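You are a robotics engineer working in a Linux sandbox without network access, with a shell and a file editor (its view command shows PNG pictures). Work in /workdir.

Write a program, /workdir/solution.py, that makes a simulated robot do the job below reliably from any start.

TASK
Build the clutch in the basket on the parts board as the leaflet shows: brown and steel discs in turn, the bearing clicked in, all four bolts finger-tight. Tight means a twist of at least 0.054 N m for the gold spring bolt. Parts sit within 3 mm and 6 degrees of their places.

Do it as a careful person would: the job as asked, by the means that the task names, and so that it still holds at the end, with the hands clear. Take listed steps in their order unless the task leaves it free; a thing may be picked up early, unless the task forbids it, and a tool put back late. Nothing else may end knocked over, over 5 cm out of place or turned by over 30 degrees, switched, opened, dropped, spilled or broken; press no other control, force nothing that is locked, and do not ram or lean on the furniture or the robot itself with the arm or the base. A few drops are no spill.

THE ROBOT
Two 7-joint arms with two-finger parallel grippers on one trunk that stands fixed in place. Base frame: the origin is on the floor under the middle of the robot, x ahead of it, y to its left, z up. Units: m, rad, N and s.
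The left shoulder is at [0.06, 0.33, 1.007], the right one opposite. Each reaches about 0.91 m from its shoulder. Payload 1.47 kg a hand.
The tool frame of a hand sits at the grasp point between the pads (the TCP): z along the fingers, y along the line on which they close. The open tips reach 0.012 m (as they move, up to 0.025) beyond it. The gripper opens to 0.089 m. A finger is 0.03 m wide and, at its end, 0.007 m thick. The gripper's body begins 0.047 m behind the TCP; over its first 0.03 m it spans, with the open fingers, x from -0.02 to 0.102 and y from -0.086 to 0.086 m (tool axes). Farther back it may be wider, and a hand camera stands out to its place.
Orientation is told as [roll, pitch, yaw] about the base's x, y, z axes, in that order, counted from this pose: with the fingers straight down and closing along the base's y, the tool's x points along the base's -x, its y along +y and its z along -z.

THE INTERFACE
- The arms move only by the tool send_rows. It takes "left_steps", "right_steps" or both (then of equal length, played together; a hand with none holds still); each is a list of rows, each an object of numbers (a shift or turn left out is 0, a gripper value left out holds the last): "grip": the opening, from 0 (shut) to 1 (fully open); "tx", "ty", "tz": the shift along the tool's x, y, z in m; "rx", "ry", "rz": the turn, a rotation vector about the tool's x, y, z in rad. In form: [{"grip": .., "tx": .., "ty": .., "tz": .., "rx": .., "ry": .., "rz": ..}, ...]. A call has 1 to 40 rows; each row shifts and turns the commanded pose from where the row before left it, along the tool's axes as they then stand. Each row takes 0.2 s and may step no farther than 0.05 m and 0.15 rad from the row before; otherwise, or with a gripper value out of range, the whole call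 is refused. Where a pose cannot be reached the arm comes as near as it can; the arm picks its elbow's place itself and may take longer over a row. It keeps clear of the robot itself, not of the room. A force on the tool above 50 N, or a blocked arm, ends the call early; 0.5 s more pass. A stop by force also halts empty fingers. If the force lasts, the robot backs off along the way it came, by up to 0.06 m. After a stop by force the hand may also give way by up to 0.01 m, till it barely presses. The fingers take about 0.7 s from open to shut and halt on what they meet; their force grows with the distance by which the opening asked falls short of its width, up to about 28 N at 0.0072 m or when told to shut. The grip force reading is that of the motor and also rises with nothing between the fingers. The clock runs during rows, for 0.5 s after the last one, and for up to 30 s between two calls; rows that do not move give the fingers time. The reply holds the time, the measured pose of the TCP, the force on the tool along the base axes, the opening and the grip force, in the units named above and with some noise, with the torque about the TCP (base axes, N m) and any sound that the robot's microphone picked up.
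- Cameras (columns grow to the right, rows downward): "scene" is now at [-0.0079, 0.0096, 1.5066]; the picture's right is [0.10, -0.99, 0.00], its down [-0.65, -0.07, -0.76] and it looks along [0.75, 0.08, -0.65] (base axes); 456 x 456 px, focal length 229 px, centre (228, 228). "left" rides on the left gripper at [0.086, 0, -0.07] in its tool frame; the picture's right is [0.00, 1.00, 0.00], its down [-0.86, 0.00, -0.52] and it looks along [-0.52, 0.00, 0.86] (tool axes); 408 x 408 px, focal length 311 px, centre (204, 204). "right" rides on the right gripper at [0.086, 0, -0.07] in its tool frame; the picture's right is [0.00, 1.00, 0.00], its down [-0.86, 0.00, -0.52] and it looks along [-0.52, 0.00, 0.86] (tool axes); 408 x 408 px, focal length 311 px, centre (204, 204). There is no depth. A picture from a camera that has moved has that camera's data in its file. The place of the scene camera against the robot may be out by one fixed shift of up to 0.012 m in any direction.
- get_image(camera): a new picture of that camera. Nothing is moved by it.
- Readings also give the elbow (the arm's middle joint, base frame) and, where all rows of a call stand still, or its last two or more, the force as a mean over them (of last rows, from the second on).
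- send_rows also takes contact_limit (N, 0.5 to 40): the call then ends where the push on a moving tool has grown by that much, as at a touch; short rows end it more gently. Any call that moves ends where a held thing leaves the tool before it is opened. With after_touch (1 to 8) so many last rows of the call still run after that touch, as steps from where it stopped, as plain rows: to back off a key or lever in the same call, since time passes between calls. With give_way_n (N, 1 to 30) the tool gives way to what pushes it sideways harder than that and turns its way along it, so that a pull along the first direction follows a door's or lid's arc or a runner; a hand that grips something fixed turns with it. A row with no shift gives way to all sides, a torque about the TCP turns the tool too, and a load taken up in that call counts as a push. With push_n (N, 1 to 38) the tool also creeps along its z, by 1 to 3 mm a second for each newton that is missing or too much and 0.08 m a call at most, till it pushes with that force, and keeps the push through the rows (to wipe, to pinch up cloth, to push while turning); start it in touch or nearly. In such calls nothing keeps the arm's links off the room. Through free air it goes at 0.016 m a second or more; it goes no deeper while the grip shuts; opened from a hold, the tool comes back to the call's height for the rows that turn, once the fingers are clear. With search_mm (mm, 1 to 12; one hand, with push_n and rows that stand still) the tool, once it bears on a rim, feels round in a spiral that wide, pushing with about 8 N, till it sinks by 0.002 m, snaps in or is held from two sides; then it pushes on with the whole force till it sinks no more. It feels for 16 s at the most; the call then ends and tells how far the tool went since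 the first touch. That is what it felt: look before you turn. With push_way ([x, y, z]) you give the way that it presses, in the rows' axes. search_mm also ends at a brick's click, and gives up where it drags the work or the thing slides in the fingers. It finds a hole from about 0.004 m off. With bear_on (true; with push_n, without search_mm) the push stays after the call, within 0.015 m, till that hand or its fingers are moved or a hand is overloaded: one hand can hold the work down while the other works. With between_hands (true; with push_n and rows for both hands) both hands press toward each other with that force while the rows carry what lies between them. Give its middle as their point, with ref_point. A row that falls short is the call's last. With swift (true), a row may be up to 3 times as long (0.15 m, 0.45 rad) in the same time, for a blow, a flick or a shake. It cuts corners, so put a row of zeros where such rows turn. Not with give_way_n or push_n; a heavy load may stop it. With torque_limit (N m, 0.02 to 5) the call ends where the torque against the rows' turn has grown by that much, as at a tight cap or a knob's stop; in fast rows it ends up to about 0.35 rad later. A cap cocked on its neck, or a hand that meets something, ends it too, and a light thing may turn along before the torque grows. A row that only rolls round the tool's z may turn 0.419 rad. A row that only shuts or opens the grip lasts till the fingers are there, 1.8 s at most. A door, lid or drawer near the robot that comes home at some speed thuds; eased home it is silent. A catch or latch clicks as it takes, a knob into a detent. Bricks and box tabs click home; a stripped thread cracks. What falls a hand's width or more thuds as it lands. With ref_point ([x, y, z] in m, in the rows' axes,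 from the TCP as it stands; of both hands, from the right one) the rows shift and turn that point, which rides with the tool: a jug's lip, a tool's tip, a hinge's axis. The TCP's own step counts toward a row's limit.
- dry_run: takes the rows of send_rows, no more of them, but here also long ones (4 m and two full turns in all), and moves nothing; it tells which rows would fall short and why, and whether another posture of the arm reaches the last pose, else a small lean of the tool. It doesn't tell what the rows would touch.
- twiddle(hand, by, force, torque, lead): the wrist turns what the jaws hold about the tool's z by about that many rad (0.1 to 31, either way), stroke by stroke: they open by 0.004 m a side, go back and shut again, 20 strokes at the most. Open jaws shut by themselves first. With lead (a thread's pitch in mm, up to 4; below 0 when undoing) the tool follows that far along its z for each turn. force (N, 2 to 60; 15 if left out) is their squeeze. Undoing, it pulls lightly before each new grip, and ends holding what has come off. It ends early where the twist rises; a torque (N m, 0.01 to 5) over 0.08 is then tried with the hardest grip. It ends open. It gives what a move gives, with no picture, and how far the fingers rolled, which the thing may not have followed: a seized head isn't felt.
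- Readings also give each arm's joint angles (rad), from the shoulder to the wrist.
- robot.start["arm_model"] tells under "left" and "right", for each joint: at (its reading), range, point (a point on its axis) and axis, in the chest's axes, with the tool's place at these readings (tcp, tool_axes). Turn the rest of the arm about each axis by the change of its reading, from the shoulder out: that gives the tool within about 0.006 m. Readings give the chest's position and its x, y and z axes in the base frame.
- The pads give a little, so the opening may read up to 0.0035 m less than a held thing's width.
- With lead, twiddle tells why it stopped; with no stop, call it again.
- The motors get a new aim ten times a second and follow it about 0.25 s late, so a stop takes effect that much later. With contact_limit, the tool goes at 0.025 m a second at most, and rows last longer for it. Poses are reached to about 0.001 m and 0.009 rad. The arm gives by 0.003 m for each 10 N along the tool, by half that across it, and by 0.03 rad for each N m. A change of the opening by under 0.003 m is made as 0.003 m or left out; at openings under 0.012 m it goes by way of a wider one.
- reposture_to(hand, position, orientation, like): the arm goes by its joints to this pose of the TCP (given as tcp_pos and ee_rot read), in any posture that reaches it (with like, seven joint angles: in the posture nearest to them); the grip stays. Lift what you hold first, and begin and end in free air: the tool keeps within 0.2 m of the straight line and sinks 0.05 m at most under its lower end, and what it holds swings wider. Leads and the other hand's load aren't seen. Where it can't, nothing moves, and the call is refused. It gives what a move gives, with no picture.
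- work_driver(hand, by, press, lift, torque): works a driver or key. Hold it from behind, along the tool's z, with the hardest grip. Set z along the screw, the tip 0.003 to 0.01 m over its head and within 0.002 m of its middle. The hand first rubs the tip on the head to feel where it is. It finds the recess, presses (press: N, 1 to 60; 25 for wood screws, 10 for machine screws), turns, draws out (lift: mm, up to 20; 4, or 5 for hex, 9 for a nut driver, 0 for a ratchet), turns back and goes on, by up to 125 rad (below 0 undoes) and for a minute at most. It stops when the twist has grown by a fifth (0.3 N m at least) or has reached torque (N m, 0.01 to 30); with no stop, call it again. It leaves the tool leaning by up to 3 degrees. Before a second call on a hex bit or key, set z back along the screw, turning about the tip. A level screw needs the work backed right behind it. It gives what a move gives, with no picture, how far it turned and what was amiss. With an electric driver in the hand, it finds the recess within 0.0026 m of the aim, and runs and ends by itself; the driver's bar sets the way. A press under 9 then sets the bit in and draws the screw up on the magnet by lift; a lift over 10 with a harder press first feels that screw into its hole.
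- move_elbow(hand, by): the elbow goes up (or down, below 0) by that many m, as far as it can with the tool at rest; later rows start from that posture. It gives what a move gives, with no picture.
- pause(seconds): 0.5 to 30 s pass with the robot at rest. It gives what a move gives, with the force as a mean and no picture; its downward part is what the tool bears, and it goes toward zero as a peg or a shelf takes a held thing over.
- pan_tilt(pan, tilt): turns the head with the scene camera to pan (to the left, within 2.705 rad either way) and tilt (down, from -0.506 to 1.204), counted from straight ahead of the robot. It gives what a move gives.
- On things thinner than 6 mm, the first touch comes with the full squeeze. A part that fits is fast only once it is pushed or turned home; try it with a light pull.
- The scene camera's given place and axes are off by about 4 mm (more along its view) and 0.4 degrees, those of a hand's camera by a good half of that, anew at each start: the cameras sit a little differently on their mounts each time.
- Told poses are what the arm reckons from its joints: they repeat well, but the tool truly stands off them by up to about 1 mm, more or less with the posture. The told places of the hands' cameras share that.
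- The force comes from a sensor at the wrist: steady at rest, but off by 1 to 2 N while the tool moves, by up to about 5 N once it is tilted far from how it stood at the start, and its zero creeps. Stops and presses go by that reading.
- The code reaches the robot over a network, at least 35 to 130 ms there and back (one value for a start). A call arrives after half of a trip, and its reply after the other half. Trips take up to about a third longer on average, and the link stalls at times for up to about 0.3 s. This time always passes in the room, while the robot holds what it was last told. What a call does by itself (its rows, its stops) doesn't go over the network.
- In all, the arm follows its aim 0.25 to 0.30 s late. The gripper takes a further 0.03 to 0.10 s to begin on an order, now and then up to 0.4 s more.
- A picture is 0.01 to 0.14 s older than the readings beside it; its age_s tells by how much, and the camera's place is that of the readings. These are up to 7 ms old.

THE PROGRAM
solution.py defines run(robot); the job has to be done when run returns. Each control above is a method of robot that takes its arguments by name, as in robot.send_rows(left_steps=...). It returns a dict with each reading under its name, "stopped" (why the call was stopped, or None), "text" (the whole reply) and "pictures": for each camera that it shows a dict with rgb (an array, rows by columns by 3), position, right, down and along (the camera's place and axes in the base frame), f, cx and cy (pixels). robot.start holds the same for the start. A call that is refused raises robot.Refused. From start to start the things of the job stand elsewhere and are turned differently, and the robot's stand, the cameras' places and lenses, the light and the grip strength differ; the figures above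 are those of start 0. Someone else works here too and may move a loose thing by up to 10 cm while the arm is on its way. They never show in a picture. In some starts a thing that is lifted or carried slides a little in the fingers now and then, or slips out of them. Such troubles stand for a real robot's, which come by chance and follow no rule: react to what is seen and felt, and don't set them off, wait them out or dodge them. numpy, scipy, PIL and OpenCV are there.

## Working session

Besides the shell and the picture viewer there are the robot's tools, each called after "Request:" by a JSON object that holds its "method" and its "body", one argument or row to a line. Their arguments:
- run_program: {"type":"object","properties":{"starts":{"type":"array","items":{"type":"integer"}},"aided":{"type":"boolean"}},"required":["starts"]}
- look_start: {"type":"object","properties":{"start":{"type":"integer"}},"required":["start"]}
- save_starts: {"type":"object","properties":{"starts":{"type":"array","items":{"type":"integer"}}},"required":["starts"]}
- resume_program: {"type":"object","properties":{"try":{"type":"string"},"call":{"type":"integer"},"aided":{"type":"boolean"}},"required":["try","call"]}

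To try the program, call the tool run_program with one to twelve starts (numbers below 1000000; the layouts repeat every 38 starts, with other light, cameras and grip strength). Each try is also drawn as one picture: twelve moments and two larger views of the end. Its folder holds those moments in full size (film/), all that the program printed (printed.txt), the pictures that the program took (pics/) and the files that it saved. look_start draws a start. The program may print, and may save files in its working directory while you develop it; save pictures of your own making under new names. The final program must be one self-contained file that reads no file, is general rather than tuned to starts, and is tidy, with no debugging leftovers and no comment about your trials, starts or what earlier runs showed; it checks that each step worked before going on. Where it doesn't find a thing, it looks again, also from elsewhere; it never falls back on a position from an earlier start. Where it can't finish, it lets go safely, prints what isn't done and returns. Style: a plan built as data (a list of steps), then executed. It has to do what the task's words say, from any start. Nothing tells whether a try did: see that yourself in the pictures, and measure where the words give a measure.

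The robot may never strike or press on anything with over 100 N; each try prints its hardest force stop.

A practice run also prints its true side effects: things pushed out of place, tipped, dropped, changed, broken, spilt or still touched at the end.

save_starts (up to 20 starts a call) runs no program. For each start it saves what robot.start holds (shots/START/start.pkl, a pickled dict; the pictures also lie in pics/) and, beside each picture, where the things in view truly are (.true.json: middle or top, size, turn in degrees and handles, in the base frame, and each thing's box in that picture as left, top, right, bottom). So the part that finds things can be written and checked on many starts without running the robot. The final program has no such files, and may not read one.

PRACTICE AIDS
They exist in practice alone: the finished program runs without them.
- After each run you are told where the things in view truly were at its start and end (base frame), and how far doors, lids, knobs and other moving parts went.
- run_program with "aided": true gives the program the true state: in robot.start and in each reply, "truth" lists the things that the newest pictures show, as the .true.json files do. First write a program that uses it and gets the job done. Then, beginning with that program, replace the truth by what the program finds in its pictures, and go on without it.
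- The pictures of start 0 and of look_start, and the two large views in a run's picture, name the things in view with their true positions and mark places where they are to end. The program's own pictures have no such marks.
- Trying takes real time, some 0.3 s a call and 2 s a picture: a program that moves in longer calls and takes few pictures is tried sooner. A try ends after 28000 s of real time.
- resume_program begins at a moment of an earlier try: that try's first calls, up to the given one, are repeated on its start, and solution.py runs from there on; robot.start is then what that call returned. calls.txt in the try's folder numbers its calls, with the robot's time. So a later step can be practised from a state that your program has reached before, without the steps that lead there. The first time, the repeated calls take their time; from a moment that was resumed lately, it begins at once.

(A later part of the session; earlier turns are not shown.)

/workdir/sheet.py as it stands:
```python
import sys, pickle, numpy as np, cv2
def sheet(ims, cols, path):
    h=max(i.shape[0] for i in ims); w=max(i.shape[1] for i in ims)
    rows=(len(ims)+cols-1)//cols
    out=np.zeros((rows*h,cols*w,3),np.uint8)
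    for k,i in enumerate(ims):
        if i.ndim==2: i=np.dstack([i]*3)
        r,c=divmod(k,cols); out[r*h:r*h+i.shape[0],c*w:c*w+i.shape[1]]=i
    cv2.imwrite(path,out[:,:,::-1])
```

```bash
cd /workdir; ls . runs/004_start0 runs/004_start0/*/; head -c 3000 runs/004_start0/printed.txt; tail -30 runs/004_start0/printed.txt; cat runs/004_start0/calls.txt | head
```

```text
.:
dev
mk.sh
pics
runs
sheet.py
shots
solution.py
start0
v

runs/004_start0:
calls.txt
film
film.png
p001_leaf.pkl
p002_leaf.pkl
p003_leaf.pkl
p004_leaf.pkl
p005_leaf.pkl
p006_leaf.pkl
p007_leaf.pkl
p008_b.pkl
p009_b.pkl
p010_b.pkl
p011_b.pkl
p012_b.pkl
p013_b.pkl
p014_r.pkl
p015_r.pkl
p016_r.pkl
pics
printed.txt
solution.py

runs/004_start0/film/:
00_0s.png
01_0s.png
02_6s.png
03_6s.png
04_12s.png
05_12s.png
06_18s.png
07_18s.png
08_25s.png
09_25s.png
10_28s.png
11_28s.png

runs/004_start0/pics/:
000_left.json
000_left.png
000_right.json
000_right.png
000_scene.json
000_scene.png
005_left.json
005_left.png
007_left.json
007_left.png
009_left.json
009_left.png
011_left.json
011_left.png
014_left.json
014_left.png
016_left.json
016_left.png
018_left.json
018_left.png
020_left.json
020_left.png
022_left.json
022_left.png
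025_left.json
025_left.png
027_left.json
027_left.png
029_left.json
029_left.png
031_left.json
031_left.png
034_left.json
034_left.png
036_left.json
036_left.png
038_left.json
038_left.png
go right [ 0.42 -0.35  1.05] err mm [-0.7 -0.1  0. ] deg [ 0.1719  0.0003 -0.0573] F [0.4, -0.2, 0.0] w 0.0888 t 1.8
clock: 1.8
left_tcp_pos: [0.3858, 0.2556, 1.0842]
left_ee_rot: [0.0, -0.002, 0.002]
left_wrist_force: [-0.2, 0.5, 0.5]
left_ft_torque: [-0.07, -0.03, 0.01]
left_width: 0.0888
left_grasp_force: 0.0
left_joint angles: [1.438, -0.826, -0.77, 2.126, -0.541, 1.662, -2.339]
left_elbow: [0.0709, 0.5232, 1.2329]
right_tcp_pos: [0.4193, -0.3501, 1.05]
right_ee_rot: [0.003, 0.0, 0.001]
right_wrist_force: [0.4, -0.2, 0.0]
right_ft_torque: [0.01, 0.07, 0.01]
right_width: 0.0888
right_grasp_force: 0.1
right_joint angles: [0.518, -0.464, -0.463, 2.194, -0.202, 1.37, -3.004]
right_elbow: [-0.0061, -0.3949, 1.2901]
right joints allow a turn about the tool's z of: [6.283, -1.047]
chest position: [0.0001, -0.0001, 1.0072]
chest axes: [[1.0, -0.0001, 0.0], [0.0001, 1.0, 0.0], [0.0, 0.0, 1.0]]
head pan, tilt: [0.101, 0.71]
dict_keys(['stopped', 'text', 'clock', 'left_tcp_pos', 'left_ee_rot', 'left_wrist_force', 'left_ft_torque', 'left_width', 'left_grasp_force', 'left_joint angles', 'left_elbow', 'right_tcp_pos', 'right_ee_rot', 'right_wrist_force', 'right_ft_torque', 'right_width', 'right_grasp_force', 'right_joint angles', 'right_elbow', "right joints allow a turn about the tool's z of", 'chest position', 'chest axes', 'head pan, tilt', 'truth', 'pictures'])
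go left [0.6  0.14 1.  ] err mm [-0.6 -0.5  0. ] deg [0.1144 0.1148 0.0001] F [-0.1, 0.2, 0.2] w 0.0888 t 4.0
go left [0.7585 0.12   0.9665] err mm [-0.1195 -0.3     0.073 ] deg [-0.0476  0.0313 -0.0319] F [-0.1, -0.3, -0.1] w 0.0888 t 5.7
go left [0.8763 0.21   0.9516] err mm [0.0605 0.2    0.2134] deg [-0.0951 -0.0833 -0.0639] F [0.3, -0.3, -0.2] w 0.0888 t 8.0
go left [0.8763 0.21   0.8816] err mm [-0.2395 -0.2     0.1134] deg [-0.0951 -0.0833 -0.0639] F [-0.1, -0.7, 0.2] w 0.0888 t 9.0
go left [0.8763 0.12   0.9516] err mm [ -0.9395  33.7    -26.3866] deg [ 0.      0.0313 -0.1146] F [0.6, -0.4, 0.2] w 0.0888 t 10.6
go left [0.8763 0.12   0.8816] err mm [-1.9395 23.9    28.2134] deg [ 0.0945 -0.4272 -0.0504] F [0.1, -0.4, 0.2] w 0.0888 t 12.2
go left [0.8763 0.03   0.9516] err mm [ -2.9395 109.9    -39.9866] deg [ 0.0945 -0.4272 -0.0504] F [0.2, -0.2, -0.1] w 0.0888 t 13.1
go left [0.8763 0.03   0.8816] err mm [ -4.1395 106.      28.4134] deg [ 0.0945 -0.4272 -0.0504] F [0.2, -0.2, 0.4] w 0.0888 t 14.1
go left [0.6346 0.14   0.9348] err mm [-0.36   -0.1    -0.4735] deg [-0.2874 -0.4761 -0.2246] F [0.1, 0.1, 0.3] w 0.0888 t 16.1
go left [0.6746 0.14   0.8655] err mm [ 0.04   -0.1     0.1086] deg [0.2288 0.3257 0.1093] F [0.0, -0.2, 0.5] w 0.0888 t 17.1
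go left [0.7124 0.14   0.8556] err mm [-25.2647   1.2      5.8025] deg [ -0.041  -18.8459   0.4401] F [-0.1, 0.3, 0.5] w 0.0888 t 18.3
go left [0.6488 0.14   0.8608] err mm [ 0.1331 -0.3    -0.0883] deg [ 0.1626 -0.1291  0.0557] F [0.3, -0.1, -0.2] w 0.0888 t 20.0
go left [0.6042 0.14   0.8643] err mm [-0.6502  0.6    -0.4651] deg [-0.2378 -0.08right_ee_rot: [0.003, 0.0, 0.001]
right_wrist_force: [0.4, -0.2, 0.0]
right_ft_torque: [0.01, 0.07, 0.01]
right_width: 0.0888
right_grasp_force: 0.1
right_joint angles: [0.518, -0.464, -0.463, 2.194, -0.202, 1.37, -3.004]
right_elbow: [-0.0061, -0.3949, 1.2901]
right joints allow a turn about the tool's z of: [6.283, -1.047]
chest position: [0.0001, -0.0001, 1.0072]
chest axes: [[1.0, -0.0001, 0.0], [0.0001, 1.0, 0.0], [0.0, 0.0, 1.0]]
head pan, tilt: [0.101, 0.71]
dict_keys(['stopped', 'text', 'clock', 'left_tcp_pos', 'left_ee_rot', 'left_wrist_force', 'left_ft_torque', 'left_width', 'left_grasp_force', 'left_joint angles', 'left_elbow', 'right_tcp_pos', 'right_ee_rot', 'right_wrist_force', 'right_ft_torque', 'right_width', 'right_grasp_force', 'right_joint angles', 'right_elbow', "right joints allow a turn about the tool's z of", 'chest position', 'chest axes', 'head pan, tilt', 'truth', 'pictures'])
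go left [0.6  0.14 1.  ] err mm [-0.6 -0.5  0. ] deg [0.1144 0.1148 0.0001] F [-0.1, 0.2, 0.2] w 0.0888 t 4.0
go left [0.7585 0.12   0.9665] err mm [-0.1195 -0.3     0.073 ] deg [-0.0476  0.0313 -0.0319] F [-0.1, -0.3, -0.1] w 0.0888 t 5.7
go left [0.8763 0.21   0.9516] err mm [0.0605 0.2    0.2134] deg [-0.0951 -0.0833 -0.0639] F [0.3, -0.3, -0.2] w 0.0888 t 8.0
go left [0.8763 0.21   0.8816] err mm [-0.2395 -0.2     0.1134] deg [-0.0951 -0.0833 -0.0639] F [-0.1, -0.7, 0.2] w 0.0888 t 9.0
go left [0.8763 0.12   0.9516] err mm [ -0.9395  33.7    -26.3866] deg [ 0.      0.0313 -0.1146] F [0.6, -0.4, 0.2] w 0.0888 t 10.6
go left [0.8763 0.12   0.8816] err mm [-1.9395 23.9    28.2134] deg [ 0.0945 -0.4272 -0.0504] F [0.1, -0.4, 0.2] w 0.0888 t 12.2
go left [0.8763 0.03   0.9516] err mm [ -2.9395 109.9    -39.9866] deg [ 0.0945 -0.4272 -0.0504] F [0.2, -0.2, -0.1] w 0.0888 t 13.1
go left [0.8763 0.03   0.8816] err mm [ -4.1395 106.      28.4134] deg [ 0.0945 -0.4272 -0.0504] F [0.2, -0.2, 0.4] w 0.0888 t 14.1
go left [0.6346 0.14   0.9348] err mm [-0.36   -0.1    -0.4735] deg [-0.2874 -0.4761 -0.2246] F [0.1, 0.1, 0.3] w 0.0888 t 16.1
go left [0.6746 0.14   0.8655] err mm [ 0.04   -0.1     0.1086] deg [0.2288 0.3257 0.1093] F [0.0, -0.2, 0.5] w 0.0888 t 17.1
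go left [0.7124 0.14   0.8556] err mm [-25.2647   1.2      5.8025] deg [ -0.041  -18.8459   0.4401] F [-0.1, 0.3, 0.5] w 0.0888 t 18.3
go left [0.6488 0.14   0.8608] err mm [ 0.1331 -0.3    -0.0883] deg [ 0.1626 -0.1291  0.0557] F [0.3, -0.1, -0.2] w 0.0888 t 20.0
go left [0.6042 0.14   0.8643] err mm [-0.6502  0.6    -0.4651] deg [-0.2378 -0.0833 -0.1597] F [-0.1, 0.2, 0.1] w 0.0888 t 21.1
go left [0.6096 0.14   0.9781] err mm [ 1.24   -0.4     0.2253] deg [ 0.      0.039  -0.1146] F [0.0, 0.2, 0.0] w 0.0888 t 22.7
go left [0.4916 0.348  0.9981] err mm [-0.66   -0.6     1.0253] deg [-0.0002 -0.0756 -0.2292] F [-0.6, -0.2, 0.0] w 0.0888 t 24.8
go left [0.5078 0.348  0.9001] err mm [-0.6856  0.7    -0.0719] deg [0.1604 0.5592 0.5704] F [-0.2, 0.1, 0.3] w 0.0888 t 26.0
go left [0.6846 0.348  0.9315] err mm [ 0.14   -0.8     0.7278] deg [-0.2294 -0.1898 -0.1676] F [-0.6, -0.1, 0.2] w 0.0888 t 27.6
taken
1 1.8 s send_rows
2 4.0 s send_rows
3 5.7 s send_rows
4 5.7 s get_image
5 8.0 s send_rows
6 8.0 s get_image
7 9.0 s send_rows
8 9.1 s get_image
9 10.6 s send_rows
10 10.6 s get_image
```

View /workdir/runs/004_start0/film.png

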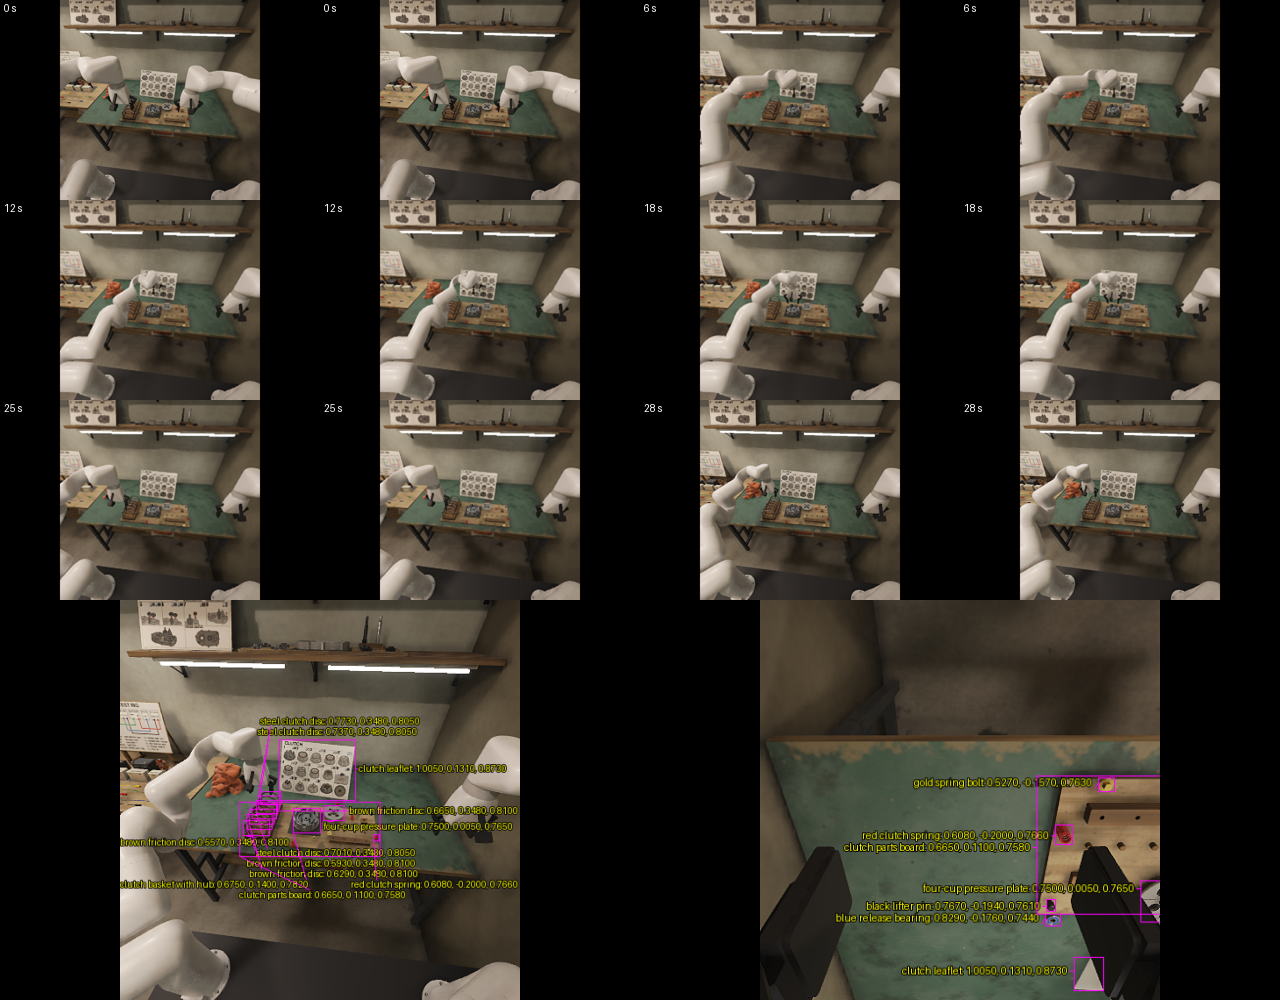

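```bash
cd /workdir; cat > show.py <<'E'
import sys, glob, pickle, numpy as np, cv2
from sheet import sheet
# show.py out cols scale files...
out,cols,sc=sys.argv[1],int(sys.argv[2]),float(sys.argv[3])
ims=[]
for f in sys.argv[4:]:
    if f.endswith('.pkl'): im=pickle.load(open(f,'rb'))['rgb']
    else: im=cv2.imread(f)[:,:,::-1]
    if im.shape[0]==408: im=im[::-1,::-1]
    im=cv2.resize(np.ascontiguousarray(im),None,fx=sc,fy=sc,interpolation=cv2.INTER_CUBIC)
    cv2.putText(im,f.split('/')[-1][:-4],(4,14),0,0.5,(255,255,0),1)
    ims.append(im)
sheet(ims,cols,out)
E
R=runs/004_start0; python3 show.py v/a.png 2 2.4 $R/p002* $R/p003* $R/p004* $R/p005*;  python3 show.py v/b.png 2 2.4 $R/p009* $R/p010* $R/p011* $R/p012*; python3 show.py v/c.png 2 2.4 $R/p008* $R/p014* $R/p015* $R/p016*
```

```text
(no output)
```

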